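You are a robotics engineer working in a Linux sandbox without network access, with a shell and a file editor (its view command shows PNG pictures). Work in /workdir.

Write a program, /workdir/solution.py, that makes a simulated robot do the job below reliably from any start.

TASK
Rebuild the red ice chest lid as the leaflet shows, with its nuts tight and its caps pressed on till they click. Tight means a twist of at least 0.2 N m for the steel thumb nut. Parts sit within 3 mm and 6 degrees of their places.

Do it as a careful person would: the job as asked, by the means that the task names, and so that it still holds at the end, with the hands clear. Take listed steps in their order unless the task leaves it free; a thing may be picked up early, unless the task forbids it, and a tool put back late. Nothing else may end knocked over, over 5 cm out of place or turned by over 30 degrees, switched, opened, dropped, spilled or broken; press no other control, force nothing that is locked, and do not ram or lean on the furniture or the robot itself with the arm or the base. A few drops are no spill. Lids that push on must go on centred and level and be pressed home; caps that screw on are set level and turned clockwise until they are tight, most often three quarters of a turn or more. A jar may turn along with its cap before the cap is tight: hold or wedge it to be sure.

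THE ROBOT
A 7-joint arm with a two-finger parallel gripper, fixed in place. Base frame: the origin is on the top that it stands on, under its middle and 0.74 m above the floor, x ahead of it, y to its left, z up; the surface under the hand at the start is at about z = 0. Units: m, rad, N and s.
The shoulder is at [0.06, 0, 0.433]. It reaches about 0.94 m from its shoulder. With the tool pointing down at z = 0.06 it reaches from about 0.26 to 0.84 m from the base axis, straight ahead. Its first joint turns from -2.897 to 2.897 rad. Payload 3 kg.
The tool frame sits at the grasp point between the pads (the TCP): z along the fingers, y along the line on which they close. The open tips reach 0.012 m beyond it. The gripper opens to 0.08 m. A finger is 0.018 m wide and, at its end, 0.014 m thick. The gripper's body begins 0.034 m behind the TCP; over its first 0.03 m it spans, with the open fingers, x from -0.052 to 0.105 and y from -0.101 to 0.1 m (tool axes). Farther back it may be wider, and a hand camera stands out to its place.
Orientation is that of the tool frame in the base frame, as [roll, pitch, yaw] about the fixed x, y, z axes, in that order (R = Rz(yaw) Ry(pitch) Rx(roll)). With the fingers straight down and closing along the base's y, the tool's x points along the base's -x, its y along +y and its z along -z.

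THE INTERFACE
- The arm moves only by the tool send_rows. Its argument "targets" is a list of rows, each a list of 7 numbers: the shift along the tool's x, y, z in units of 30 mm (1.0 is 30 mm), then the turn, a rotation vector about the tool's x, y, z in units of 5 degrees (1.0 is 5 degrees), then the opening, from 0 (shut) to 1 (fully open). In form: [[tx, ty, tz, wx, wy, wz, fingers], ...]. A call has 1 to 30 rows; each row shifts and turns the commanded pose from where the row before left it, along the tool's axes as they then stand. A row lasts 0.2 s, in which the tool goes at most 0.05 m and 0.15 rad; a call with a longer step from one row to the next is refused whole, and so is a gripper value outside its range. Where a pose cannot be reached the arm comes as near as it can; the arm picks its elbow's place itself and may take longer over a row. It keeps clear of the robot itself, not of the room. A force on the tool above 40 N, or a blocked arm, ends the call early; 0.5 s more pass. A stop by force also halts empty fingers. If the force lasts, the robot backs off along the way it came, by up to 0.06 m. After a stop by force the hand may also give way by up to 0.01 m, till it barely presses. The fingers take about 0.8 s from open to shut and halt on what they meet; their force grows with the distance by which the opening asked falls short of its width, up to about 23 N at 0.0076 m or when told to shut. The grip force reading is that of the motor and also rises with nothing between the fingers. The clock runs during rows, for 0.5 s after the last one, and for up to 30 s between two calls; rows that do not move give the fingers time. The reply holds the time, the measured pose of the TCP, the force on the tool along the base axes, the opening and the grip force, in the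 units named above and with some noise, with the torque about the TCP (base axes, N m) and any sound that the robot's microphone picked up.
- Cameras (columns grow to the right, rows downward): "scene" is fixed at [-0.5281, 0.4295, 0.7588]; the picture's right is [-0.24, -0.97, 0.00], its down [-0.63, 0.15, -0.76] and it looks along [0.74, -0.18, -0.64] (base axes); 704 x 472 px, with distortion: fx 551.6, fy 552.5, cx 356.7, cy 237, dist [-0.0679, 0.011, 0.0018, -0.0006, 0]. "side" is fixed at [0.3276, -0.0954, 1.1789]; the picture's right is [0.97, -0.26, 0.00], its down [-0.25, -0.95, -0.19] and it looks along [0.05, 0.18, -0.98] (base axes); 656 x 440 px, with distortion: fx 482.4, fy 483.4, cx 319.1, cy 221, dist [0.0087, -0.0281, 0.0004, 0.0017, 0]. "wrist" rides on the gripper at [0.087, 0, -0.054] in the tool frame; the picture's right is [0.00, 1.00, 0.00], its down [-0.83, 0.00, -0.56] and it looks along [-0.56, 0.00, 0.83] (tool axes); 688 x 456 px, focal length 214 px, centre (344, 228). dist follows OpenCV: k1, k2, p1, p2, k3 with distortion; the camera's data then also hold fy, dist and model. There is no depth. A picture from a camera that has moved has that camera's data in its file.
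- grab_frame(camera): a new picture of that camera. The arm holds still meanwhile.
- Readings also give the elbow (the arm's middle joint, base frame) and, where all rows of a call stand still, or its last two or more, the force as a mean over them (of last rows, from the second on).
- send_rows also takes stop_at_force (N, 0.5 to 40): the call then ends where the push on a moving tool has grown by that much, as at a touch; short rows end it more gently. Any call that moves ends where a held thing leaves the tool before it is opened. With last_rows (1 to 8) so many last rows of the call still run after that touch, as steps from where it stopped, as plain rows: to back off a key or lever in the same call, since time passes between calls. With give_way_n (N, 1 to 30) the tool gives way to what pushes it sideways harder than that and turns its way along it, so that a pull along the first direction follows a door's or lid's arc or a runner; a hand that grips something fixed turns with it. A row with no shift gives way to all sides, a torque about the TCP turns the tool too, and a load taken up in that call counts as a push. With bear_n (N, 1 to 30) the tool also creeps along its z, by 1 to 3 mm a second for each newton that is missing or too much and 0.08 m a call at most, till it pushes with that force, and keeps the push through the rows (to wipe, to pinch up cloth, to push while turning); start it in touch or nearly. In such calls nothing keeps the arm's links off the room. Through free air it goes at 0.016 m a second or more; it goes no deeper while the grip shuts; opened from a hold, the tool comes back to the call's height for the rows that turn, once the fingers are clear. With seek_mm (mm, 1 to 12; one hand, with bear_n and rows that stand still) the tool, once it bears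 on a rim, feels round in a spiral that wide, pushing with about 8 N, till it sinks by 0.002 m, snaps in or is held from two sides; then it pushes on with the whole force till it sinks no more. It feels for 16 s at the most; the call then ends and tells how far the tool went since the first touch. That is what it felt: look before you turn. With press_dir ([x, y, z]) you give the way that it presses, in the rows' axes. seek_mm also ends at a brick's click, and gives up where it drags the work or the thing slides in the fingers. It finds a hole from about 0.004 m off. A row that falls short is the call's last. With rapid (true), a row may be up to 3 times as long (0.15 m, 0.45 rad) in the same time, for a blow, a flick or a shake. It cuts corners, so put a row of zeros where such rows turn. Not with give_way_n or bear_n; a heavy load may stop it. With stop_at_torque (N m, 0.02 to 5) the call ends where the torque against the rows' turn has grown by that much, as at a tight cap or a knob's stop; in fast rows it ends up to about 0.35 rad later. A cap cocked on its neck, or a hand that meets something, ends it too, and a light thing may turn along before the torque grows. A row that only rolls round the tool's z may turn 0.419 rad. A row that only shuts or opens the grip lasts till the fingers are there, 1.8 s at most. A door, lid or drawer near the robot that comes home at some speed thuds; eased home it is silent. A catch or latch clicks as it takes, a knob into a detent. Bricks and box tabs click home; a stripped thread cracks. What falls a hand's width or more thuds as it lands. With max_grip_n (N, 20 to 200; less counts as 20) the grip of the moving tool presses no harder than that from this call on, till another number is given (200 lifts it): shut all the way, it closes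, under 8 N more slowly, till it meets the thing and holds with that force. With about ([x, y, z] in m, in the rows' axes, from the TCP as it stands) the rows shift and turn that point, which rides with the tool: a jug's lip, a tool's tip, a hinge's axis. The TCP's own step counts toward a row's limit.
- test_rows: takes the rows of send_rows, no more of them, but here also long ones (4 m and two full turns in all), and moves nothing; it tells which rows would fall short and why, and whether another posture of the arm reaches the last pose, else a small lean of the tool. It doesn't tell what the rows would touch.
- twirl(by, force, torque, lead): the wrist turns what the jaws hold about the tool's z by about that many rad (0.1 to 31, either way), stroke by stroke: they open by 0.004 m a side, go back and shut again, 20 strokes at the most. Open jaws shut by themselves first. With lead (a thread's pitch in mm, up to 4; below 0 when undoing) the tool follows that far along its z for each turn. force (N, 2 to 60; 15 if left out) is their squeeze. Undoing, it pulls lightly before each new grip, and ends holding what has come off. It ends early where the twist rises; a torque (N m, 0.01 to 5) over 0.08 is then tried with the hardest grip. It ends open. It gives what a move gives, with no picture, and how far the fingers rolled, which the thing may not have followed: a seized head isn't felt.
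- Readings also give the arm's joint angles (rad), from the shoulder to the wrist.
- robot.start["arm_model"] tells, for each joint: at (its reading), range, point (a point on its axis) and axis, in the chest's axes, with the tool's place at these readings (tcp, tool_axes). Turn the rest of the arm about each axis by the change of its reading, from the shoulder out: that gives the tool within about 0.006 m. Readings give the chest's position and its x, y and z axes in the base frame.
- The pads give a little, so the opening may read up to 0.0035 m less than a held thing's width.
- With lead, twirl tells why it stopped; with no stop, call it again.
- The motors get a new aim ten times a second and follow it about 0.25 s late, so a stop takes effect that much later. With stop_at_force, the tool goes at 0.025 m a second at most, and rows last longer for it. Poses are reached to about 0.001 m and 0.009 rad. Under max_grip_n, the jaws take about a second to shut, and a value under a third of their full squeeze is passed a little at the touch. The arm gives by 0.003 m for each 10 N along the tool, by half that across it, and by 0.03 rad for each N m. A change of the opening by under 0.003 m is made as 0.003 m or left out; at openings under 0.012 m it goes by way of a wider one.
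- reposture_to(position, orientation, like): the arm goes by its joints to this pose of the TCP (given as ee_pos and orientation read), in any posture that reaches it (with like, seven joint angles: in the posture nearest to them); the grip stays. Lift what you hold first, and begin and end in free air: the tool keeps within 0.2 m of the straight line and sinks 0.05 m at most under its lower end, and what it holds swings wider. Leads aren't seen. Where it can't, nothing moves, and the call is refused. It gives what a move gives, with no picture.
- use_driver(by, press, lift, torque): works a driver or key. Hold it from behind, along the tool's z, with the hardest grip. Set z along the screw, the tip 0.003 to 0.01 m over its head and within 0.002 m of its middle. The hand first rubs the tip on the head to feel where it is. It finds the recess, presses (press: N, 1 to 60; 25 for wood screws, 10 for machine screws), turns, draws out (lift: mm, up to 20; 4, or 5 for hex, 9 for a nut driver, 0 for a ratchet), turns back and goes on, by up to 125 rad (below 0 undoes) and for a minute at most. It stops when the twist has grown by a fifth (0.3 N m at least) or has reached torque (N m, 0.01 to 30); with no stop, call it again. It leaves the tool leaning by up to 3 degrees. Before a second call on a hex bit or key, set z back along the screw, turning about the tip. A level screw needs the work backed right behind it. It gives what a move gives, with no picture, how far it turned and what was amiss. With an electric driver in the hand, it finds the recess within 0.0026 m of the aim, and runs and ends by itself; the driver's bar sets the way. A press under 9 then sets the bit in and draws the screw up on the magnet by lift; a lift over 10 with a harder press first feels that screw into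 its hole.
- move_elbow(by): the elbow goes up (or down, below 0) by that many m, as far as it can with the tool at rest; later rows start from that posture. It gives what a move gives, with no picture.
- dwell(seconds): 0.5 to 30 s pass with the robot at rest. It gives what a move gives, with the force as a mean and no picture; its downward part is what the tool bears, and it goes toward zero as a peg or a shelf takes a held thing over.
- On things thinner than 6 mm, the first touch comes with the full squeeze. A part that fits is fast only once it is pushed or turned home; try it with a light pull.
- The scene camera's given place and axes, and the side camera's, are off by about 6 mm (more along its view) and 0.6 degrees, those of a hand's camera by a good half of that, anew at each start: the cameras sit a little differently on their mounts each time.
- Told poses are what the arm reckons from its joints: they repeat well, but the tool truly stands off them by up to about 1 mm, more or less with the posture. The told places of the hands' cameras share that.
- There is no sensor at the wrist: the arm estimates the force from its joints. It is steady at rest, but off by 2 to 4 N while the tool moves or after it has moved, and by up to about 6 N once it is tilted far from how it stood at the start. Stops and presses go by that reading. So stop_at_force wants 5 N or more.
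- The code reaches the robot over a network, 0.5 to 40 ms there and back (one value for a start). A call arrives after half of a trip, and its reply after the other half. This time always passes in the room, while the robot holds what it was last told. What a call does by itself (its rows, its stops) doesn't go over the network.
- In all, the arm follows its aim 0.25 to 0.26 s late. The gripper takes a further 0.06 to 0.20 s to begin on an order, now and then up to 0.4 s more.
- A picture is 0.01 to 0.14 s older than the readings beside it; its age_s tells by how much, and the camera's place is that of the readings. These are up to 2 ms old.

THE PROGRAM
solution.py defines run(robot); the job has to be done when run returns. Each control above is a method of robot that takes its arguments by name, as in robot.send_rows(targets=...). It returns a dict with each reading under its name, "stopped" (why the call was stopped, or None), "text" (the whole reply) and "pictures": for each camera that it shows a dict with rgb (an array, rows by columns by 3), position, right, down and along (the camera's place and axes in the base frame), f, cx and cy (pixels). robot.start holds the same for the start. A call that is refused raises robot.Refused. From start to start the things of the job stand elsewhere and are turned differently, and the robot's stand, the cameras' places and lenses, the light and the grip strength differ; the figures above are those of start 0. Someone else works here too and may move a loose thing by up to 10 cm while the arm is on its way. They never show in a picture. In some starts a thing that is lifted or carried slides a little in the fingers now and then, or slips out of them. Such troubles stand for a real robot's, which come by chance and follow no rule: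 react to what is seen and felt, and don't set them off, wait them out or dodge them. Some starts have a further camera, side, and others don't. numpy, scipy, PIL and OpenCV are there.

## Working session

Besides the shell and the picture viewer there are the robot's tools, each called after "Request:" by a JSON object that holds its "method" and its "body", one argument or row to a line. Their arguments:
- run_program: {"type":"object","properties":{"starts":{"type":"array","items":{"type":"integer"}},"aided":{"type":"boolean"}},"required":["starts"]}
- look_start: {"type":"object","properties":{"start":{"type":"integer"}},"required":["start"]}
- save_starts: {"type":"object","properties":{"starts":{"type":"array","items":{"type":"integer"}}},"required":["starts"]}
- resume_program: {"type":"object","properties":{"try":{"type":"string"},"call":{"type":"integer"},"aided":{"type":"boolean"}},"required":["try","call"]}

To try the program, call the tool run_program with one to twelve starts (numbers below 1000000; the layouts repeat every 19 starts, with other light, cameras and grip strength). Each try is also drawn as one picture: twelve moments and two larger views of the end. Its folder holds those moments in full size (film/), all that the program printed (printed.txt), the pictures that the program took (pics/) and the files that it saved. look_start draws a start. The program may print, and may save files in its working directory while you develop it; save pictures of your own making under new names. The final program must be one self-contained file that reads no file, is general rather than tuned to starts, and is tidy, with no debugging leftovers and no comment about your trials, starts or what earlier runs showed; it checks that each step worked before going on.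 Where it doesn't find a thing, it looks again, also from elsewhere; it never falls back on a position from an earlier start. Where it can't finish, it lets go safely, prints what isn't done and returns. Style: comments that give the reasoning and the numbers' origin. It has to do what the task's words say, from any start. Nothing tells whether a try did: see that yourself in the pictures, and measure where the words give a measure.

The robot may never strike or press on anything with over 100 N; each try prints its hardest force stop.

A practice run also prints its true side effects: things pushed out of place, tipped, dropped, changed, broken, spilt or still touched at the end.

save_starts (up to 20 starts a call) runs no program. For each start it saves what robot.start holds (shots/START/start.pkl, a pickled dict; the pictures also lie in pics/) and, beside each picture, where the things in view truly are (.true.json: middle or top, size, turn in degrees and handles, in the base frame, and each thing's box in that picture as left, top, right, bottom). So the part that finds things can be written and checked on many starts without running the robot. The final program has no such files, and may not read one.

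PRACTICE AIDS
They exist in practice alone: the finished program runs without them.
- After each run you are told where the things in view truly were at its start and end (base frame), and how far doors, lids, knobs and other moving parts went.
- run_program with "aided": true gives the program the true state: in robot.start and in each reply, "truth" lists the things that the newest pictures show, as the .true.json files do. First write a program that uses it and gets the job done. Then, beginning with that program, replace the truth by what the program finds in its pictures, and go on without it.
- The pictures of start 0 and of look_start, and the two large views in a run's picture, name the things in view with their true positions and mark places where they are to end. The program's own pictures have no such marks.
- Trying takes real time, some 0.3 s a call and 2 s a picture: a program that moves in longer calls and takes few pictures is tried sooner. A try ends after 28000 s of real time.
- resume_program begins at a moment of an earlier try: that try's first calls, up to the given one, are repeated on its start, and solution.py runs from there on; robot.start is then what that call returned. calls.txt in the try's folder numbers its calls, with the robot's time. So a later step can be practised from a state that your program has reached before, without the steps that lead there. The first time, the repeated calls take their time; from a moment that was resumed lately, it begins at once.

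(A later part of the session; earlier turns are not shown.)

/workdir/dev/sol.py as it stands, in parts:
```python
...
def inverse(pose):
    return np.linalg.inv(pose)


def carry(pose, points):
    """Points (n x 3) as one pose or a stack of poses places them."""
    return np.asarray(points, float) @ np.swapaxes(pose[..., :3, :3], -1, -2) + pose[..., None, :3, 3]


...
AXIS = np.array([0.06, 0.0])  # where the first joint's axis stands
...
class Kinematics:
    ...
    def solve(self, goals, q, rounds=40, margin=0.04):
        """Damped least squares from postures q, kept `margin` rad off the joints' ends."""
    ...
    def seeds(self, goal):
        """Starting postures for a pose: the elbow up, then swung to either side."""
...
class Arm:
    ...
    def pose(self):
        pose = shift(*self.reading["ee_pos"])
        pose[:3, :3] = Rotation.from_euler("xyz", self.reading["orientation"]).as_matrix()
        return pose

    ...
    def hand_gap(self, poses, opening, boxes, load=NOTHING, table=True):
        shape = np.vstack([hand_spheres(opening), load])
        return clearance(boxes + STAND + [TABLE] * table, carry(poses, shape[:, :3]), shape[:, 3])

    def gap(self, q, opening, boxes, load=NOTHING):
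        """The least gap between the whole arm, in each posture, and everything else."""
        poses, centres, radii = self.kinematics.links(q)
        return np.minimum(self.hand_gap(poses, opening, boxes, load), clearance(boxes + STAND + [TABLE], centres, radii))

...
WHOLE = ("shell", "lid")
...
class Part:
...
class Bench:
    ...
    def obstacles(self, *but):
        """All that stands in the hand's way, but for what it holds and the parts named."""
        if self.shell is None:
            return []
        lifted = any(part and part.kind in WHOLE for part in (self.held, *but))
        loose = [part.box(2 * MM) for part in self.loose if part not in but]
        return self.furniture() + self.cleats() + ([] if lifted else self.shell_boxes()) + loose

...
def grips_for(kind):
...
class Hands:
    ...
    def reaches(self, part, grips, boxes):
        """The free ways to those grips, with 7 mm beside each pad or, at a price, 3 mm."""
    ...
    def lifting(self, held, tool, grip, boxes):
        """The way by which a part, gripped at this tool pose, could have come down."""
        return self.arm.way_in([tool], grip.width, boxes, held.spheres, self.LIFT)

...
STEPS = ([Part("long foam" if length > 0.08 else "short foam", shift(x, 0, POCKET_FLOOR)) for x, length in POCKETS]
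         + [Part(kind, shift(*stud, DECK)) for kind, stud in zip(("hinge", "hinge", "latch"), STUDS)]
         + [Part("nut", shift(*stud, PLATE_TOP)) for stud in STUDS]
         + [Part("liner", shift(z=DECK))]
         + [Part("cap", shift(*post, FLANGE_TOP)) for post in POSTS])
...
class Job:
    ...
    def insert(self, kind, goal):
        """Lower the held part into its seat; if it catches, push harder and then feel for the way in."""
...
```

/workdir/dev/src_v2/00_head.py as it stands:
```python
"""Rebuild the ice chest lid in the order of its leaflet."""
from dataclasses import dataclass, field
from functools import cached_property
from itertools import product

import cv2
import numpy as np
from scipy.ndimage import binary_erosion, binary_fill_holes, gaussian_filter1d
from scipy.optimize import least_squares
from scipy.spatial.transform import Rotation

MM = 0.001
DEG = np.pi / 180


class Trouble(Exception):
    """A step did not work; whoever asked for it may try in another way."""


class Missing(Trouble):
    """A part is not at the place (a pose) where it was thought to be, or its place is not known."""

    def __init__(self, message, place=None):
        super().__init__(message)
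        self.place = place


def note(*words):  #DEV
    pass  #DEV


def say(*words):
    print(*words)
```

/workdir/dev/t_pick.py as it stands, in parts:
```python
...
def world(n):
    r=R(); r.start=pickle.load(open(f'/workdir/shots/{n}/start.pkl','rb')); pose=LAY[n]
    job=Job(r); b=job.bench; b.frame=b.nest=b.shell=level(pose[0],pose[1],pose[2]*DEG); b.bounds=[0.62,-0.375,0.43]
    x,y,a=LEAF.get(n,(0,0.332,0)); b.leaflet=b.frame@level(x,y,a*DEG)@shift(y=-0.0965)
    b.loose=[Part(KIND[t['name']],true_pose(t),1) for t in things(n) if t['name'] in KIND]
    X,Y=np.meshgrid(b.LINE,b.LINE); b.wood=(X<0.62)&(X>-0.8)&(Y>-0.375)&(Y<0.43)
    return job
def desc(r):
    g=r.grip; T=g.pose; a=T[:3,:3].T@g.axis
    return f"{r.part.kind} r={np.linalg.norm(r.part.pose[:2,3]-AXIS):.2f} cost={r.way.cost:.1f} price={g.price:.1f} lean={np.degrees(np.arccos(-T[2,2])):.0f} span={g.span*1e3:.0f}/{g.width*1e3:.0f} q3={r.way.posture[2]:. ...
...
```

```bash
cd /workdir/dev; cat > /tmp/dbg.py <<'E'
import sys; sys.path.insert(0,'/workdir/dev')
from t_pick import *
for n,kind in ((9,'nut'),(12,'cap'),(3,'shell'),(5,'shell'),(3,'lid'),(5,'lid')):
    job=world(n); b=job.bench; arm=job.arm; H=job.hands
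    if kind in WHOLE: p=Part(kind,b.shell); b.loose=[]
    else:
        p=min([p for p in b.loose if p.kind==kind],key=lambda p:np.linalg.norm(p.pose[:2,3]-AXIS)); b.loose=[p]
        b.mounted=STEPS[:9] if kind=='nut' else STEPS[:11]
    print(n,kind,p.pose[:2,3]*1e3)
    R=sorted(H.reaches(p,grips_for(kind),b.obstacles(p)),key=lambda r:r.way.cost)
    for r in R[:6]:
        w=H.lifting(Part(kind,r.grip.held),r.way.poses[-1],r.grip,b.obstacles(p))
        print('   ',desc(r),w and (w.cost,carry(inverse(b.shell),w.poses[:,:3,3]).round(3).tolist()))
    if not R:
        G=grips_for(kind); T=np.array([p.pose@g.pose for g in G]); gaps=np.array([arm.hand_gap(t[None],g.span+0.006,b.obstacles(p),table=False)[0] for t,g in zip(T,G)])
        for k in np.argsort(-gaps)[:5]:
            q,ok=arm.kinematics.solve(np.tile(T[k],(7,1,1)),arm.kinematics.seeds(T[k]),60)
            print('   gap',gaps[k]*1e3,'price',G[k].price,'z',T[k][:3,2],'x',T[k][:3,0],'ik',ok.sum(),arm.gap(q[ok],G[k].span,b.obstacles(p))*1e3)
E
OMP_NUM_THREADS=1 python3 /tmp/dbg.py | cut -c1-250
```

```text
9 nut [160.  90.]
   gap -2.042239290785133 price 1.75 z [-0.5  -0.04 -0.87] x [-0.86 -0.08  0.5 ] ik 7 [-2.04 -9.06 -2.04 -3.99 -2.04 -2.04 -9.01]
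   gap -3.7095600764015324 price 5.0 z [-0.5  -0.04 -0.87] x [-0.86 -0.08  0.5 ] ik 7 [-3.71 -3.71 -3.71 -3.71 -3.71 -3.71 -3.71]
   gap -4.125240727328022 price 2.075 z [-0.68 -0.06 -0.73] x [-0.73 -0.06  0.68] ik 7 [-4.13 -4.13 -4.13 -4.12 -4.13 -4.13 -4.1 ]
   gap -5.998843450616808 price 2.075 z [-0.67  0.12 -0.73] x [-0.72  0.13  0.68] ik 7 [-6. -6. -6. -6. -6. -6. -6.]
   gap -6.520668458942054 price 5.0 z [-0.49  0.09 -0.87] x [-0.85  0.15  0.5 ] ik 7 [ -6.52 -12.84  -6.52  -8.51  -6.52  -6.52 -12.51]
12 cap [179. 121.]
   gap -4.0706760493713485 price 2.075 z [-0.62  0.28 -0.73] x [-0.67  0.3   0.68] ik 7 [-3.5 -3.5 -3.5 -3.5 -3.5 -3.5 -3.5]
   gap -6.562639321778503 price 5.0 z [-0.47 -0.18 -0.87] x [-0.81 -0.31  0.5 ] ik 7 [-6.56 -6.56 -6.56 -6.55 -6.56 -6.56 -6.55]
   gap -8.088514093491982 price 1.75 z [-0.47 -0.18 -0.87] x [-0.81 -0.31  0.5 ] ik 7 [-8.09 -8.09 -8.09 -8.1  -8.1  -8.09 -8.1 ]
   gap -9.23462819564029 price 1.75 z [-0.49  0.08 -0.87] x [-0.86  0.14  0.5 ] ik 7 [-9.23 -9.23 -9.23 -9.23 -9.23 -9.23 -9.22]
   gap -9.23462819564029 price 5.0 z [-0.49  0.08 -0.87] x [-0.86  0.14  0.5 ] ik 7 [-9.23 -9.23 -9.23 -9.23 -9.23 -9.23 -9.23]
3 shell [ 10. 260.]
    shell r=0.26 cost=2.1 price=1.4 lean=15 span=16/16 q3=0.1 q5=0.0 q6=0.2 (np.float64(0.7835008710915753), [[0.04, 0.069, 0.078], [0.04, 0.069, 0.043], [0.0, 0.0, 0.043], [0.0, 0.0, 0.028]])
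    shell r=0.26 cost=2.1 price=0.5 lean=0 span=16/16 q3=-0.1 q5=-1.8 q6=-0.0 (np.float64(1.1463255298072421), [[0.0, 0.09, 0.076], [0.0, 0.09, 0.041], [0.0, 0.01, 0.041], [0.0, 0.01, 0.026]])
    shell r=0.26 cost=2.2 price=1.9 lean=15 span=16/16 q3=0.1 q5=0.0 q6=0.3 (np.float64(0.7805341393056253), [[0.04, 0.079, 0.078], [0.04, 0.079, 0.043], [0.0, 0.01, 0.043], [0.0, 0.01, 0.028]])
    shell r=0.26 cost=2.3 price=1.8 lean=30 span=16/16 q3=0.1 q5=0.1 q6=0.6 (np.float64(0.6010957522292207), [[0.04, 0.069, 0.079], [0.04, 0.069, 0.044], [0.0, 0.0, 0.044], [0.0, 0.0, 0.029]])
    shell r=0.26 cost=2.6 price=1.4 lean=15 span=16/16 q3=0.1 q5=0.0 q6=0.2 (np.float64(0.7835008710915753), [[0.04, 0.069, 0.078], [0.04, 0.069, 0.043], [0.0, 0.0, 0.043], [0.0, 0.0, 0.028]])
    shell r=0.26 cost=2.6 price=0.5 lean=0 span=16/16 q3=-0.1 q5=-1.8 q6=-0.0 (np.float64(1.1463255298072421), [[0.0, 0.09, 0.076], [0.0, 0.09, 0.041], [0.0, 0.01, 0.041], [0.0, 0.01, 0.026]])
5 shell [190. 177.]
    shell r=0.22 cost=2.5 price=1.8 lean=30 span=16/16 q3=0.1 q5=0.1 q6=0.5 (np.float64(0.8624100462817063), [[0.034, 0.126, 0.079], [0.034, 0.126, 0.051], [0.0, 0.0, 0.051], [0.0, 0.0, 0.029]])
    shell r=0.22 cost=2.5 price=2.2 lean=30 span=16/16 q3=0.1 q5=0.1 q6=0.6 (np.float64(0.74940069241589), [[0.034, 0.136, 0.079], [0.034, 0.136, 0.044], [-0.0, 0.01, 0.044], [-0.0, 0.01, 0.029]])
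    shell r=0.22 cost=3.0 price=1.8 lean=30 span=16/16 q3=0.1 q5=0.1 q6=0.5 (np.float64(0.8624100462817063), [[0.034, 0.126, 0.079], [0.034, 0.126, 0.051], [0.0, 0.0, 0.051], [0.0, 0.0, 0.029]])
    shell r=0.22 cost=3.0 price=2.2 lean=30 span=16/16 q3=0.1 q5=0.1 q6=0.6 (np.float64(0.74940069241589), [[0.034, 0.136, 0.079], [0.034, 0.136, 0.044], [-0.0, 0.01, 0.044], [-0.0, 0.01, 0.029]])
    shell r=0.22 cost=3.4 price=1.9 lean=15 span=16/16 q3=0.1 q5=0.0 q6=0.2 (np.float64(1.3959100859870597), [[0.034, 0.136, 0.078], [0.034, 0.136, 0.043], [-0.0, 0.01, 0.043], [-0.0, 0.01, 0.028]])
    shell r=0.22 cost=3.9 price=1.9 lean=15 span=16/16 q3=0.1 q5=0.0 q6=0.2 (np.float64(1.3959100859870597), [[0.034, 0.136, 0.078], [0.034, 0.136, 0.043], [-0.0, 0.01, 0.043], [-0.0, 0.01, 0.028]])
3 lid [ 10. 260.]
    lid r=0.26 cost=2.2 price=1.9 lean=15 span=70/70 q3=0.1 q5=0.1 q6=0.3 None
    lid r=0.26 cost=2.4 price=1.9 lean=15 span=70/70 q3=0.1 q5=0.1 q6=0.3 None
    lid r=0.26 cost=2.4 price=2.2 lean=30 span=70/70 q3=0.1 q5=0.1 q6=0.7 None
    lid r=0.26 cost=2.7 price=1.9 lean=15 span=70/70 q3=0.1 q5=0.1 q6=0.3 None
    lid r=0.26 cost=2.7 price=2.6 lean=43 span=70/70 q3=0.1 q5=0.1 q6=1.0 None
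    lid r=0.26 cost=2.9 price=1.9 lean=15 span=70/70 q3=0.1 q5=0.1 q6=0.3 None
5 lid [190. 177.]
    lid r=0.22 cost=3.5 price=2.6 lean=43 span=70/70 q3=0.1 q5=0.0 q6=0.9 None
    lid r=0.22 cost=3.9 price=2.6 lean=43 span=70/70 q3=0.1 q5=0.0 q6=0.9 None
```

```bash
cd /workdir; ls dev dev/src; wc -l dev/src/*; cat dev/src/00_head.py dev/src/10_geometry.py dev/src/20_robot.py
```

```text
dev:
base0.py
build.sh
cam.py
coarse0.py
data.py
ed.py
fit0.py
inhand.py
lg.sh
m1.py
m2.py
m3.py
mont.py
pp.py
show.py
sol.py
src
src_v2
t_cal.py
t_carve.py
t_close.py
t_det.py
t_dims.py
t_feas.py
t_foam.py
t_held.py
t_held2.py
t_lay.py
t_leaf.py
t_liner.py
t_liner2.py
t_pick.py
t_shell.py
tail_log.py
tail_run.py
tail_survey.py
twist.py
wallview.py
x.py
x_cap.py
x_carry.py
x_nut.py

dev/src:
00_head.py
10_geometry.py
20_robot.py
30_shapes.py
40_vision.py
45_finding.py
50_bench.py
60_hands.py
70_job.py
    35 dev/src/00_head.py
   110 dev/src/10_geometry.py
   380 dev/src/20_robot.py
   209 dev/src/30_shapes.py
   260 dev/src/40_vision.py
    81 dev/src/45_finding.py
   363 dev/src/50_bench.py
   339 dev/src/60_hands.py
   385 dev/src/70_job.py
  2162 total
"""Rebuild the ice chest lid in the order of its leaflet."""
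from dataclasses import dataclass
from functools import cache, cached_property
from itertools import product

import cv2
import numpy as np
from scipy.ndimage import binary_erosion, binary_fill_holes, gaussian_filter1d
from scipy.optimize import least_squares
from scipy.spatial.transform import Rotation

MM = 0.001
DEG = np.pi / 180


class Trouble(Exception):
    """A step did not work; whoever asked for it may try in another way."""


class Missing(Trouble):
    """A part is not at the place (a pose) where it was thought to be, or its place is not known."""

    def __init__(self, message, place=None):
        super().__init__(message)
        self.place = place


def note(*words):  #DEV
    pass  #DEV


def say(*words):
    print(*words)


# ---------------------------------------------------------------------------
# Geometry. Poses are 4 x 4 matrices, in the base frame unless named otherwise.
# ---------------------------------------------------------------------------

def shift(x=0.0, y=0.0, z=0.0):
    pose = np.eye(4)
    pose[:3, 3] = x, y, z
    return pose


def turn(x=0.0, y=0.0, z=0.0):
    """The turn with this rotation vector."""
    pose = np.eye(4)
    pose[:3, :3] = cv2.Rodrigues(np.array([x, y, z], float))[0]
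    return pose


def level(x, y, yaw, z=0.0):
    return shift(x, y, z) @ turn(z=yaw)


def nudge(six):
    """A small change of pose from three shifts and a rotation vector."""
    return shift(*six[:3]) @ turn(*six[3:6])


def inverse(pose):
    return np.linalg.inv(pose)


def carry(pose, points):
    """Points (n x 3) as one pose or a stack of poses places them."""
    return np.asarray(points, float) @ np.swapaxes(pose[..., :3, :3], -1, -2) + pose[..., None, :3, 3]


def heading(pose):
    return np.arctan2(pose[1, 0], pose[0, 0])


def wrap(angle, period=2 * np.pi):
    return (angle + period / 2) % period - period / 2


def apart(a, b):
    """Distance between two poses as seen from above."""
    return np.linalg.norm(a[:2, 3] - b[:2, 3])


def differ(a, b):
    """How far two poses differ; a turn counts by the way that it makes 0.1 m from its axis."""
    change = inverse(a) @ b
    return np.linalg.norm(change[:3, 3]) + 0.1 * Rotation.from_matrix(change[:3, :3]).magnitude()


def unit(vectors):
    return vectors / (np.linalg.norm(vectors, axis=-1, keepdims=True) + 1e-12)


def lattice(*axes):
    return np.array(list(product(*axes)), float)


class Box:
    """A block from corner `low` to corner `high` in a frame, grown on all sides by `pad`."""

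    def __init__(self, low, high, frame=np.eye(4), pad=0.0):
        low, high = np.array(low, float), np.array(high, float)
        self.frame = frame @ shift(*(low + high) / 2)
        self.half, self.pad = (high - low) / 2, pad

    def local(self, points):
        return (points - self.frame[:3, 3]) @ self.frame[:3, :3]

    def corners(self):
        return carry(self.frame, lattice((-1, 1), (-1, 1), (-1, 1)) * (self.half + self.pad))

    def distance(self, points):
        x, y, z = np.moveaxis(np.abs(self.local(points)) - self.half, -1, 0)
        outside = np.sqrt(np.maximum(x, 0) ** 2 + np.maximum(y, 0) ** 2 + np.maximum(z, 0) ** 2)
        return outside + np.minimum(np.maximum(np.maximum(x, y), z), 0) - self.pad

    def hides(self, eye, points):
        """Whether the block lies between the eye and each point."""
        start = self.local(eye)
        way = self.local(points) - start
        way = np.where(np.abs(way) < 1e-9, 1e-9, way)
        half = self.half + self.pad
        a, b = (-half - start) / way, (half - start) / way
        enter, leave = np.minimum(a, b).max(-1), np.maximum(a, b).min(-1)
        return (enter < leave) & (leave > 0) & (enter < 1)


def clearance(boxes, centres, radii, far=0.025):
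    """The least gap, up to `far`, between the boxes and each set of spheres (centres: sets x spheres x 3).

    To save time the spheres are bunched by the dozen, and bunches that lie far off are skipped.
    """
    bunches = np.minimum(np.arange(-(-len(radii) // 12) * 12), len(radii) - 1).reshape(-1, 12)
    centres = centres[..., bunches, :]
    radii, middles = np.broadcast_to(radii[bunches], centres.shape[:-1]), centres.mean(-2)
    spans = (np.linalg.norm(centres - middles[..., None, :], axis=-1) + radii).max(-1)
    gaps = np.full(spans.shape, far)
    if gaps.size:
        heart = middles.reshape(-1, 3).mean(0)
        extent = (np.linalg.norm(middles - heart, axis=-1) + spans).max()
        for box in [box for box in boxes if box.distance(heart) < extent + far]:
            near = box.distance(middles) - spans < gaps
            gaps[near] = np.minimum(gaps[near], (box.distance(centres[near]) - radii[near]).min(-1))
    return gaps.min(-1)

# ---------------------------------------------------------------------------
# The robot: its shape, its kinematics and its moves.
# ---------------------------------------------------------------------------

DOWN = turn(x=np.pi)   # fingers straight down, the hand camera on the frame's +x side
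TIP = 12 * MM          # the fingertips reach this far beyond the TCP
FINGER = 9 * MM        # half a finger's width
WIDE = 80 * MM         # the full opening
AXIS = np.array([0.06, 0.0])  # where the first joint's axis stands

# The robot's own stand, measured in the fixed cameras' pictures: the plate that overhangs the
# table, the foot under it, the arm's base with its column, and the pole on the plate's corner.
PLATE = Box((-0.2, -0.13, 0.07), (0.15, 0.21, 0.1), pad=3 * MM)
STAND = [PLATE,
         Box((0, 0, -0.1), (0, 0, -0.03), pad=0.115),
         Box((-0.04, -0.02, 0.14), (0.05, 0.02, 0.17), pad=0.07),
         Box((0.06, 0, 0.17), (0.06, 0, 0.44), pad=0.075),
         Box((-0.17, 0.165, 0.1), (-0.17, 0.165, 1.5), pad=0.04)]
TABLE = Box((-2, -2, -1), (2, 2, 0))


def spheres(xs, ys, zs, radius):
    return np.array([(*centre, radius) for centre in product(xs, ys, zs)])


# The hand without its fingers as spheres (x, y, z, radius) in the tool frame: the task's figures,
# refined from side views of the hand, with 2 to 3 mm to spare.
HAND = np.vstack([
    spheres((-0.013, 0.013), np.linspace(-0.094, 0.094, 13), (-0.042,), 0.011),
    spheres((0,), np.linspace(-0.082, 0.082, 9), (-0.06, -0.088), 0.028),
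    spheres((-0.044,), (-0.009, 0.009), (-0.048, -0.068), 0.012),     # box on the hand's back
    spheres((0.092,), (0,), (-0.061,), 0.021),                        # camera
    spheres((0.04, 0.06), (0,), (-0.08,), 0.016),                     # its bracket
    spheres((-0.015, 0.015), (-0.068,), (-0.127,), 0.026),            # guiding grip
    spheres((0,), (0,), (-0.13, -0.17, -0.21, -0.25), 0.049)])        # wrist
NOTHING = np.empty((0, 4))
OUT_OF_REACH = "out of reach"


def hand_spheres(opening):
    """The hand with its fingers, which step 13 mm outward between pad and root."""
    y = opening / 2 + np.array([3, 11]) * MM
    sides = np.r_[y, -y]
    return np.vstack([HAND,
                      spheres((-6 * MM, 6 * MM), sides, (9 * MM, 2 * MM, -5 * MM), 3 * MM),
                      spheres((0,), np.array([-1, 1]) * (opening / 2 + 0.014), (-0.014,), 0.009),
                      spheres((0,), np.array([-1, 1]) * (opening / 2 + 0.019), (-0.027,), 0.011)])


class Kinematics:
    """The arm as robot.start["arm_model"] gives it. All methods take stacks of postures."""

    def __init__(self, start):
        model, chest = start["arm_model"], np.array(start["chest position"])
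        self.home = np.array(model["at"])
        self.low, self.high = np.array(model["range"]).T
        self.points = np.array(model["point"]) + chest
        self.axes = unit(np.array(model["axis"]))
        self.tool = shift(*(np.array(model["tcp"]) + chest))
        self.tool[:3, :3] = Rotation.from_matrix(np.array(model["tool_axes"]).T).as_matrix()
        self.cross = [np.cross(np.eye(3), axis) for axis in self.axes]

    def forward(self, q):
        """Tool poses, and a point on each joint's axis with that axis."""
        pose = np.tile(np.eye(4), (len(q), 1, 1))
        points, axes = np.empty((2, len(q), 7, 3))
        for j, k in enumerate(self.cross):
            axes[:, j] = pose[:, :3, :3] @ self.axes[j]
            points[:, j] = pose[:, :3, :3] @ self.points[j] + pose[:, :3, 3]
            angle = (q[:, j] - self.home[j])[:, None, None]
            pose[:, :3, :3] = pose[:, :3, :3] @ (np.eye(3) + np.sin(angle) * k + (1 - np.cos(angle)) * (k @ k))
            pose[:, :3, 3] = points[:, j] - pose[:, :3, :3] @ self.points[j]
        return pose @ self.tool, points, axes

    def solve(self, goals, q, rounds=40, margin=0.04):
        """Damped least squares from postures q, kept `margin` rad off the joints' ends."""
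        low, high = self.low + margin, self.high - margin
        q = np.clip(q, low, high)
        for _ in range(rounds):
            pose, points, axes = self.forward(q)
            twist = Rotation.from_matrix(goals[:, :3, :3] @ pose[:, :3, :3].swapaxes(1, 2)).as_rotvec()
            error = np.hstack([goals[:, :3, 3] - pose[:, :3, 3], 0.3 * twist])
            jacobian = np.concatenate([np.cross(axes, pose[:, None, :3, 3] - points), 0.3 * axes], -1)
            if np.abs(error).max() < 0.05 * MM:
                break
            for _ in range(2):  # the second pass leaves out the joints that push against their ends
                square = jacobian.swapaxes(1, 2) @ jacobian + 2e-4 * np.eye(6)
                step = (jacobian @ np.linalg.solve(square, error[..., None]))[..., 0]
                stuck = ((q <= low) & (step < 0)) | ((q >= high) & (step > 0))
                jacobian = jacobian * ~stuck[..., None]
            step /= np.maximum(1, np.abs(step).max(1, keepdims=True) / 0.4)
            q = np.clip(q + step, low, high)
        return q, np.abs(error).max(1) < 0.5 * MM

    def seeds(self, goal):
        """Starting postures for a pose: the elbow up, then swung to either side."""
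        azimuth = np.arctan2(goal[1, 3] - AXIS[1], goal[0, 3] - AXIS[0])
        roll = wrap(azimuth - np.arctan2(goal[1, 1], goal[0, 1]) + np.pi / 2 + 0.8) - 0.8
        rows = []
        for swing, wrist in ((0, 0), (0.5, -0.9), (-0.5, 0.9), (0.9, -1.6), (-0.9, 1.6), (0, 1.4), (0, -1.4)):
            rows.append([azimuth - swing, 0.6, swing, 2.4, wrist, 0.5, wrap(roll - 0.7 * wrist + 0.8) - 0.8])
        return np.array(rows)

    def links(self, q):
        """Tool poses, and the arm from elbow to wrist as spheres (centres, radii)."""
        pose, points, axes = self.forward(q)
        elbow, wrist, flange = points[:, 3], points[:, 5], points[:, 6]
        along, bulge = axes[:, 4], axes[:, 5]
        centres = [wrist, (wrist + flange) / 2, wrist + 0.075 * bulge, wrist + 0.07 * bulge - 0.09 * along,
                   wrist + 0.035 * bulge - 0.18 * along, wrist - 0.27 * along, elbow]
        return pose, np.stack(centres, 1), np.array([0.06, 0.05, 0.058, 0.05, 0.055, 0.065, 0.1])


@dataclass(eq=False)
class Way:
    """Tool poses that rows will join, from free air to the work, and the posture at the first."""
    cost: float
    poses: np.ndarray
    posture: np.ndarray
    choice: int = 0   # which of several ends it leads to


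class Arm:
    """Plans and makes moves. `obstacles()` gives the boxes that the arm is to keep off."""

    def __init__(self, robot, obstacles):
        self.robot, self.obstacles = robot, obstacles
        self.kinematics = Kinematics(robot.start)
        self.reading = robot.start
        self.aim = self.pose      # the commanded pose, from which the next row starts
        self.fingers = WIDE       # the commanded opening
        self.load = NOTHING       # spheres round what is held, in the tool frame
        self.vain = []            # poses that the arm failed to get to
        self.snaps = 0            # how many the microphone has picked up

    @property
    def pose(self):
        pose = shift(*self.reading["ee_pos"])
        pose[:3, :3] = Rotation.from_euler("xyz", self.reading["orientation"]).as_matrix()
        return pose

    @property
    def joints(self):
        return np.array(self.reading["joint angles"])

    @property
    def opening(self):
        return self.reading["opening"]

    def told(self, words):
        return words in self.reading["text"]

    @property
    def dropped(self):
        return self.told("left the tool")

    def call(self, control, **arguments):
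        try:
            self.reading = getattr(self.robot, control)(**arguments)
        except self.robot.Refused as refusal:
            raise Trouble(f"{control} was refused: {refusal}") from None
        self.snaps += self.told("snap")
        return self.reading["stopped"]

    # -- planning --

    def hand_gap(self, poses, opening, boxes, load=NOTHING, table=True):
        shape = np.vstack([hand_spheres(opening), load])
        return clearance(boxes + STAND + [TABLE] * table, carry(poses, shape[:, :3]), shape[:, 3])

    def gap(self, q, opening, boxes, load=NOTHING):
        """The least gap between the whole arm, in each posture, and everything else."""
        poses, centres, radii = self.kinematics.links(q)
        return np.minimum(self.hand_gap(poses, opening, boxes, load), clearance(boxes + STAND + [TABLE], centres, radii))

    def postures(self, ways, opening, boxes, load=NOTHING):
        """For each way (poses that rows will join), the best posture at its first pose and its cost.

        The cost is infinite where the arm cannot follow the way clear of the boxes.
        """
        ways = np.array(ways)
        best, cost = np.zeros((len(ways), 7)), np.full(len(ways), np.inf)
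        free = np.flatnonzero((self.hand_gap(ways, opening, boxes, load) > 0).all(1))
        if len(free):
            seeds = np.array([self.kinematics.seeds(ways[i, -1]) for i in free])
            owner, q = np.repeat(free, seeds.shape[1]), seeds.reshape(-1, 7)
            # Solve the last pose first, as it is the tightest, and walk back from there.
            room = np.full(len(q), np.inf)
            for k in reversed(range(ways.shape[1])):
                if len(q):
                    last = k == ways.shape[1] - 1
                    new, good = self.kinematics.solve(ways[owner, k], q, 40 if last else 12)
                    good &= last | (np.abs(new - q).max(1) < 1.2)
                    good[good] = self.gap(new[good], opening, boxes, load) > 0
                    room = np.minimum(room, np.minimum(new - self.kinematics.low, self.kinematics.high - new).min(1))
                    owner, q, room = owner[good], new[good], room[good]
            # An upright elbow and a straight wrist, well off the joints' ends, track rows best.
            # The robot refuses many postures with the elbow far out or the wrist turned over.
            swing, wrist = np.abs(q[:, 2]), np.abs(q[:, 4])
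            price = (0.3 * swing + 0.3 * wrist + 4 * np.maximum(0, 0.2 - room) + 0.05 * np.abs(q - self.joints).sum(1)
                     + 3 * np.maximum(0, swing - 0.9) + 2 * ((wrist > 1.7) & (q[:, 5] < -0.12)))
            for i, posture, amount in zip(owner, q, price):
                if amount < cost[i]:
                    best[i], cost[i] = posture, amount
        for pose in self.vain:
            cost[free] += [3 * any(differ(pose, ways[i, k]) < 0.02 for k in (0, -1)) for i in free]
        return best, cost

    def way_in(self, ends, opening, boxes, load, height, prices=0.0):
        """The cheapest way down to one of the tool poses `ends` from `height` above it, or None.

        It leads straight down if it can; under the stand's plate it comes in from the side.
        """
        ends = np.array(ends)
        costs = self.postures(ends[:, None], opening, boxes)[1] + prices
        usable = [k for k in np.argsort(costs) if np.isfinite(costs[k])]
        for far in (0, 0.04, 0.08, 0.13, 0.2) if usable else ():
            # The side leg's heights clear the table, the cleats, small parts, the foam or the studs.
            moves = [(far * np.cos(angle), far * np.sin(angle), low * MM) for angle in np.arange(0, 360, 30) * DEG
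                     for low in (5, 15, 22, 35, 46) if low * MM < height] if far else [(0, 0, height)]
            options = list(product(usable[:3] if far else usable, moves))
            corners = np.array([((x, y, height), (x, y, low), (0, 0, low), (0, 0, 0)) for _, (x, y, low) in options])
            steps = np.linspace(corners[:, :-1], corners[:, 1:], 6, endpoint=False, axis=2).reshape(-1, 18, 3)
            poses = np.repeat(ends[[k for k, _ in options], None], 19, 1)
            poses[:, :18, :3, 3] += steps
            gaps = self.hand_gap(poses[:, 0], opening, boxes, load) - 6 * MM
            for k in (12, 6, 9, 3, 11, 10, 8, 7, 5, 4) if far else ():
                gaps[gaps > 0] = np.minimum(gaps[gaps > 0], self.hand_gap(poses[gaps > 0, k], opening, boxes, load))
            free = gaps > 0
            free[free] = self.hand_gap(poses[free, 13:], opening, [], load, table=False).min(1, initial=1) > 0
            order = sorted(np.flatnonzero(free), key=lambda i: -gaps[i])[:30]
            if order:
                postures, prizes = self.postures(poses[order][:, (0, 6, 12, 15, 18)], opening, boxes)
                prizes += 4 * far + 100 * np.maximum(0, 4 * MM - gaps[order])
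                prizes += np.broadcast_to(prices, len(ends))[[options[i][0] for i in order]]
                best = prizes.argmin()
                if np.isfinite(prizes[best]):
                    corners = (0, 6, 12, 18) if far else (0, 18)
                    return Way(prizes[best], poses[order[best], corners], postures[best], options[order[best]][0])
        return None

    def rolling_room(self, q, opening, boxes):
        """How far the last joint can turn back and forth from a posture, in steps of 10 degrees."""
        room = []
        for way in (-1, 1):
            turned = q + way * np.arange(1, 31)[:, None] * np.eye(7)[6] * 10 * DEG
            free = (turned[:, 6] > self.kinematics.low[6] + 0.05) & (turned[:, 6] < self.kinematics.high[6] - 0.05)
            free &= self.hand_gap(self.kinematics.forward(turned)[0], opening, boxes) > 0
            room.append(int(np.argmin(np.append(free, False))))
        return room

    def route(self, goal):
        """Postures that lead to the goal posture by straight joint moves in free air."""
        boxes, start = self.obstacles(), self.joints
        ends = np.array([start, goal])
        slack = self.gap(ends, self.opening, boxes, self.load) - 2 * MM

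        def free(a, b):
            """Keep 15 mm off, except near an end that is itself closer to something."""
            q = np.linspace(a, b, 3 + int(np.abs(b - a).max() / 0.03))
            poses = self.kinematics.forward(q)[0]
            away = np.abs(q[:, None] - ends).max(-1)
            needed = np.minimum(0.015, (slack + 0.02 * away).min(1))
            sinks = min(poses[0, 2, 3], poses[-1, 2, 3]) - poses[:, 2, 3].min()
            return sinks < 0.04 and all((self.gap(q[k::4], self.opening, boxes, self.load) >= needed[k::4]).all()
                                        for k in (2, 0, 1, 3) if k < len(q))

        if free(start, goal):
            return [goal]
        # Otherwise go by postures above and beside the two ends, the nearest that will do.
        moves = [(0, 0, up) for up in (0.03, 0.07, 0.12, 0.2, 0.3)]
        moves += [(far * np.cos(angle), far * np.sin(angle), up) for far, up, angle in
                  product((0.08, 0.18), (0.02, 0.07, 0.18), np.arange(0, 360, 60) * DEG)]
        moves.sort(key=lambda move: np.hypot(*move[:2]) + move[2])
        stops = []
        for q, pose in zip(ends, self.kinematics.forward(ends)[0]):
            found, good = self.kinematics.solve(np.array([shift(*move) @ pose for move in moves]),
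                                                np.tile(q, (len(moves), 1)), 20)
            good &= self.gap(found, self.opening, boxes, self.load) > 0.015
            stops.append([q] + [stop for stop in found[good] if free(q, stop)])
        pairs = sorted(product(range(len(stops[0])), range(len(stops[1]))), key=sum)[1:]
        for i, j in pairs[:400]:
            if free(stops[0][i], stops[1][j]):
                return [stops[0][i]] * (i > 0) + [stops[1][j]] * (j > 0) + [goal]
        # Last, by an upright posture 0.45 m out and 0.4 m up, where the hand can turn freely.
        for share in (0.5, 0.0, 1.0):
            middle = start + (goal - start) * share
            middle = np.array([middle[0] + middle[2], -0.25, 0, 2.4, 0, 1.0, middle[6] + 0.7 * middle[4]])
            middle = np.clip(middle, self.kinematics.low + 0.1, self.kinematics.high - 0.1)
            ways = [next((k for k, stop in enumerate(side) if free(stop, middle)), None) for side in stops]
            if None not in ways:
                i, j = ways
                return [stops[0][i]] * (i > 0) + [middle] + [stops[1][j]] * (j > 0) + [goal]
        raise Trouble("no free way for the arm")

    # -- moving --

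    def reposture(self, goal, q):
        stopped = self.call("reposture_to", position=goal[:3, 3].tolist(), like=q.tolist(),
                            orientation=Rotation.from_matrix(goal[:3, :3]).as_euler("xyz").tolist())
        self.aim = self.pose if stopped else goal
        return stopped

    def leg(self, goal, q):
        """One straight joint move. Close to its stand the robot refuses these, but still follows rows."""
        try:
            return self.reposture(goal, q)
        except Trouble:
            between = np.linspace(self.joints, q, 2 + int(np.abs(q - self.joints).max() / 0.2))[1:]
            stopped = self.move(*self.kinematics.forward(between)[0][:-1], goal, step=0.04)
            return self.reposture(goal, q) if stopped == OUT_OF_REACH else stopped

    def travel(self, pose, posture):
        """Go to a pose in free air."""
        try:
            steps, last = [], self.joints
            for stop in self.route(posture):
                # Short legs keep the tool near the straight line, as reposture_to demands.
                legs = 1 + int(np.abs(stop - last)[:4].max() / 1.1)
                steps += list(np.linspace(last, stop, legs + 1)[1:])
                last = stop
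            for q, goal in zip(steps, [*self.kinematics.forward(np.array(steps))[0][:-1], pose]):
                if stopped := self.leg(goal, q):
                    raise Trouble(f"the arm was stopped on its way: {stopped}")
        except Trouble:
            if not self.dropped:
                self.vain.append(pose)
            raise

    def row(self, start, goal):
        change = inverse(start) @ goal
        twist = Rotation.from_matrix(change[:3, :3]).as_rotvec()
        return [*(change[:3, 3] / 0.03).tolist(), *(twist / (5 * DEG)).tolist(), self.fingers / WIDE]

    def send(self, poses, **options):
        """Send one row for each pose; gives the reason if the tool did not get to the last."""
        for first in range(0, len(poses), 30):
            some = poses[first:first + 30]
            stopped = self.call("send_rows", targets=list(map(self.row, [self.aim] + some, some)), **options)
            if self.told("row's line"):   # after a touch, the commanded pose is as far along as the tool got
                way = unit(some[-1][:3, 3] - self.aim[:3, 3])
                self.aim = shift(*way * (way @ (self.pose[:3, 3] - self.aim[:3, 3]))) @ self.aim
            elif stopped or self.told(OUT_OF_REACH):
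                self.aim = self.pose
                stopped = stopped or (OUT_OF_REACH if differ(self.pose, some[-1]) > 2 * MM else None)
            else:
                self.aim = some[-1]
            if stopped:
                return stopped
        return None

    def move(self, *goals, step=0.025, **options):
        """Go straight through the poses, `step` m and 0.12 rad a row at most."""
        poses = []
        for start, goal in zip((self.aim,) + goals, goals):
            way = goal[:3, 3] - start[:3, 3]
            twist = Rotation.from_matrix(start[:3, :3].T @ goal[:3, :3]).as_rotvec()
            count = 1 + int(max(np.linalg.norm(way) / step, np.linalg.norm(twist) / 0.12))
            poses += [shift(*way * share) @ start @ turn(*twist * share) for share in np.arange(1, count + 1) / count]
        return self.send(poses, **options)

    def rolling(self, start, angle):
        """Poses that roll the tool about its z; rows that do nothing else may turn 0.419 rad each."""
        count = 1 + int(abs(angle) / 0.4)
        return [start @ turn(z=angle * k / count) for k in range(1, count + 1)]

    def roll(self, angle, sink=0.0, **options):
        """Go `sink` along the fingers, then roll."""
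        start = self.aim @ shift(z=sink)
        return self.send([start] * bool(sink) + self.rolling(start, angle), **options)

    def can_roll(self, angle):
        poses = self.rolling(self.aim, angle)
        rows = list(map(self.row, [self.aim] + poses, poses))
        return "every row is in reach" in self.robot.test_rows(targets=rows)["text"]

    def set_fingers(self, opening, **options):
        self.fingers = float(np.clip(opening, 0, WIDE))
        self.call("send_rows", targets=[[0] * 6 + [self.fingers / WIDE]], **options)
```

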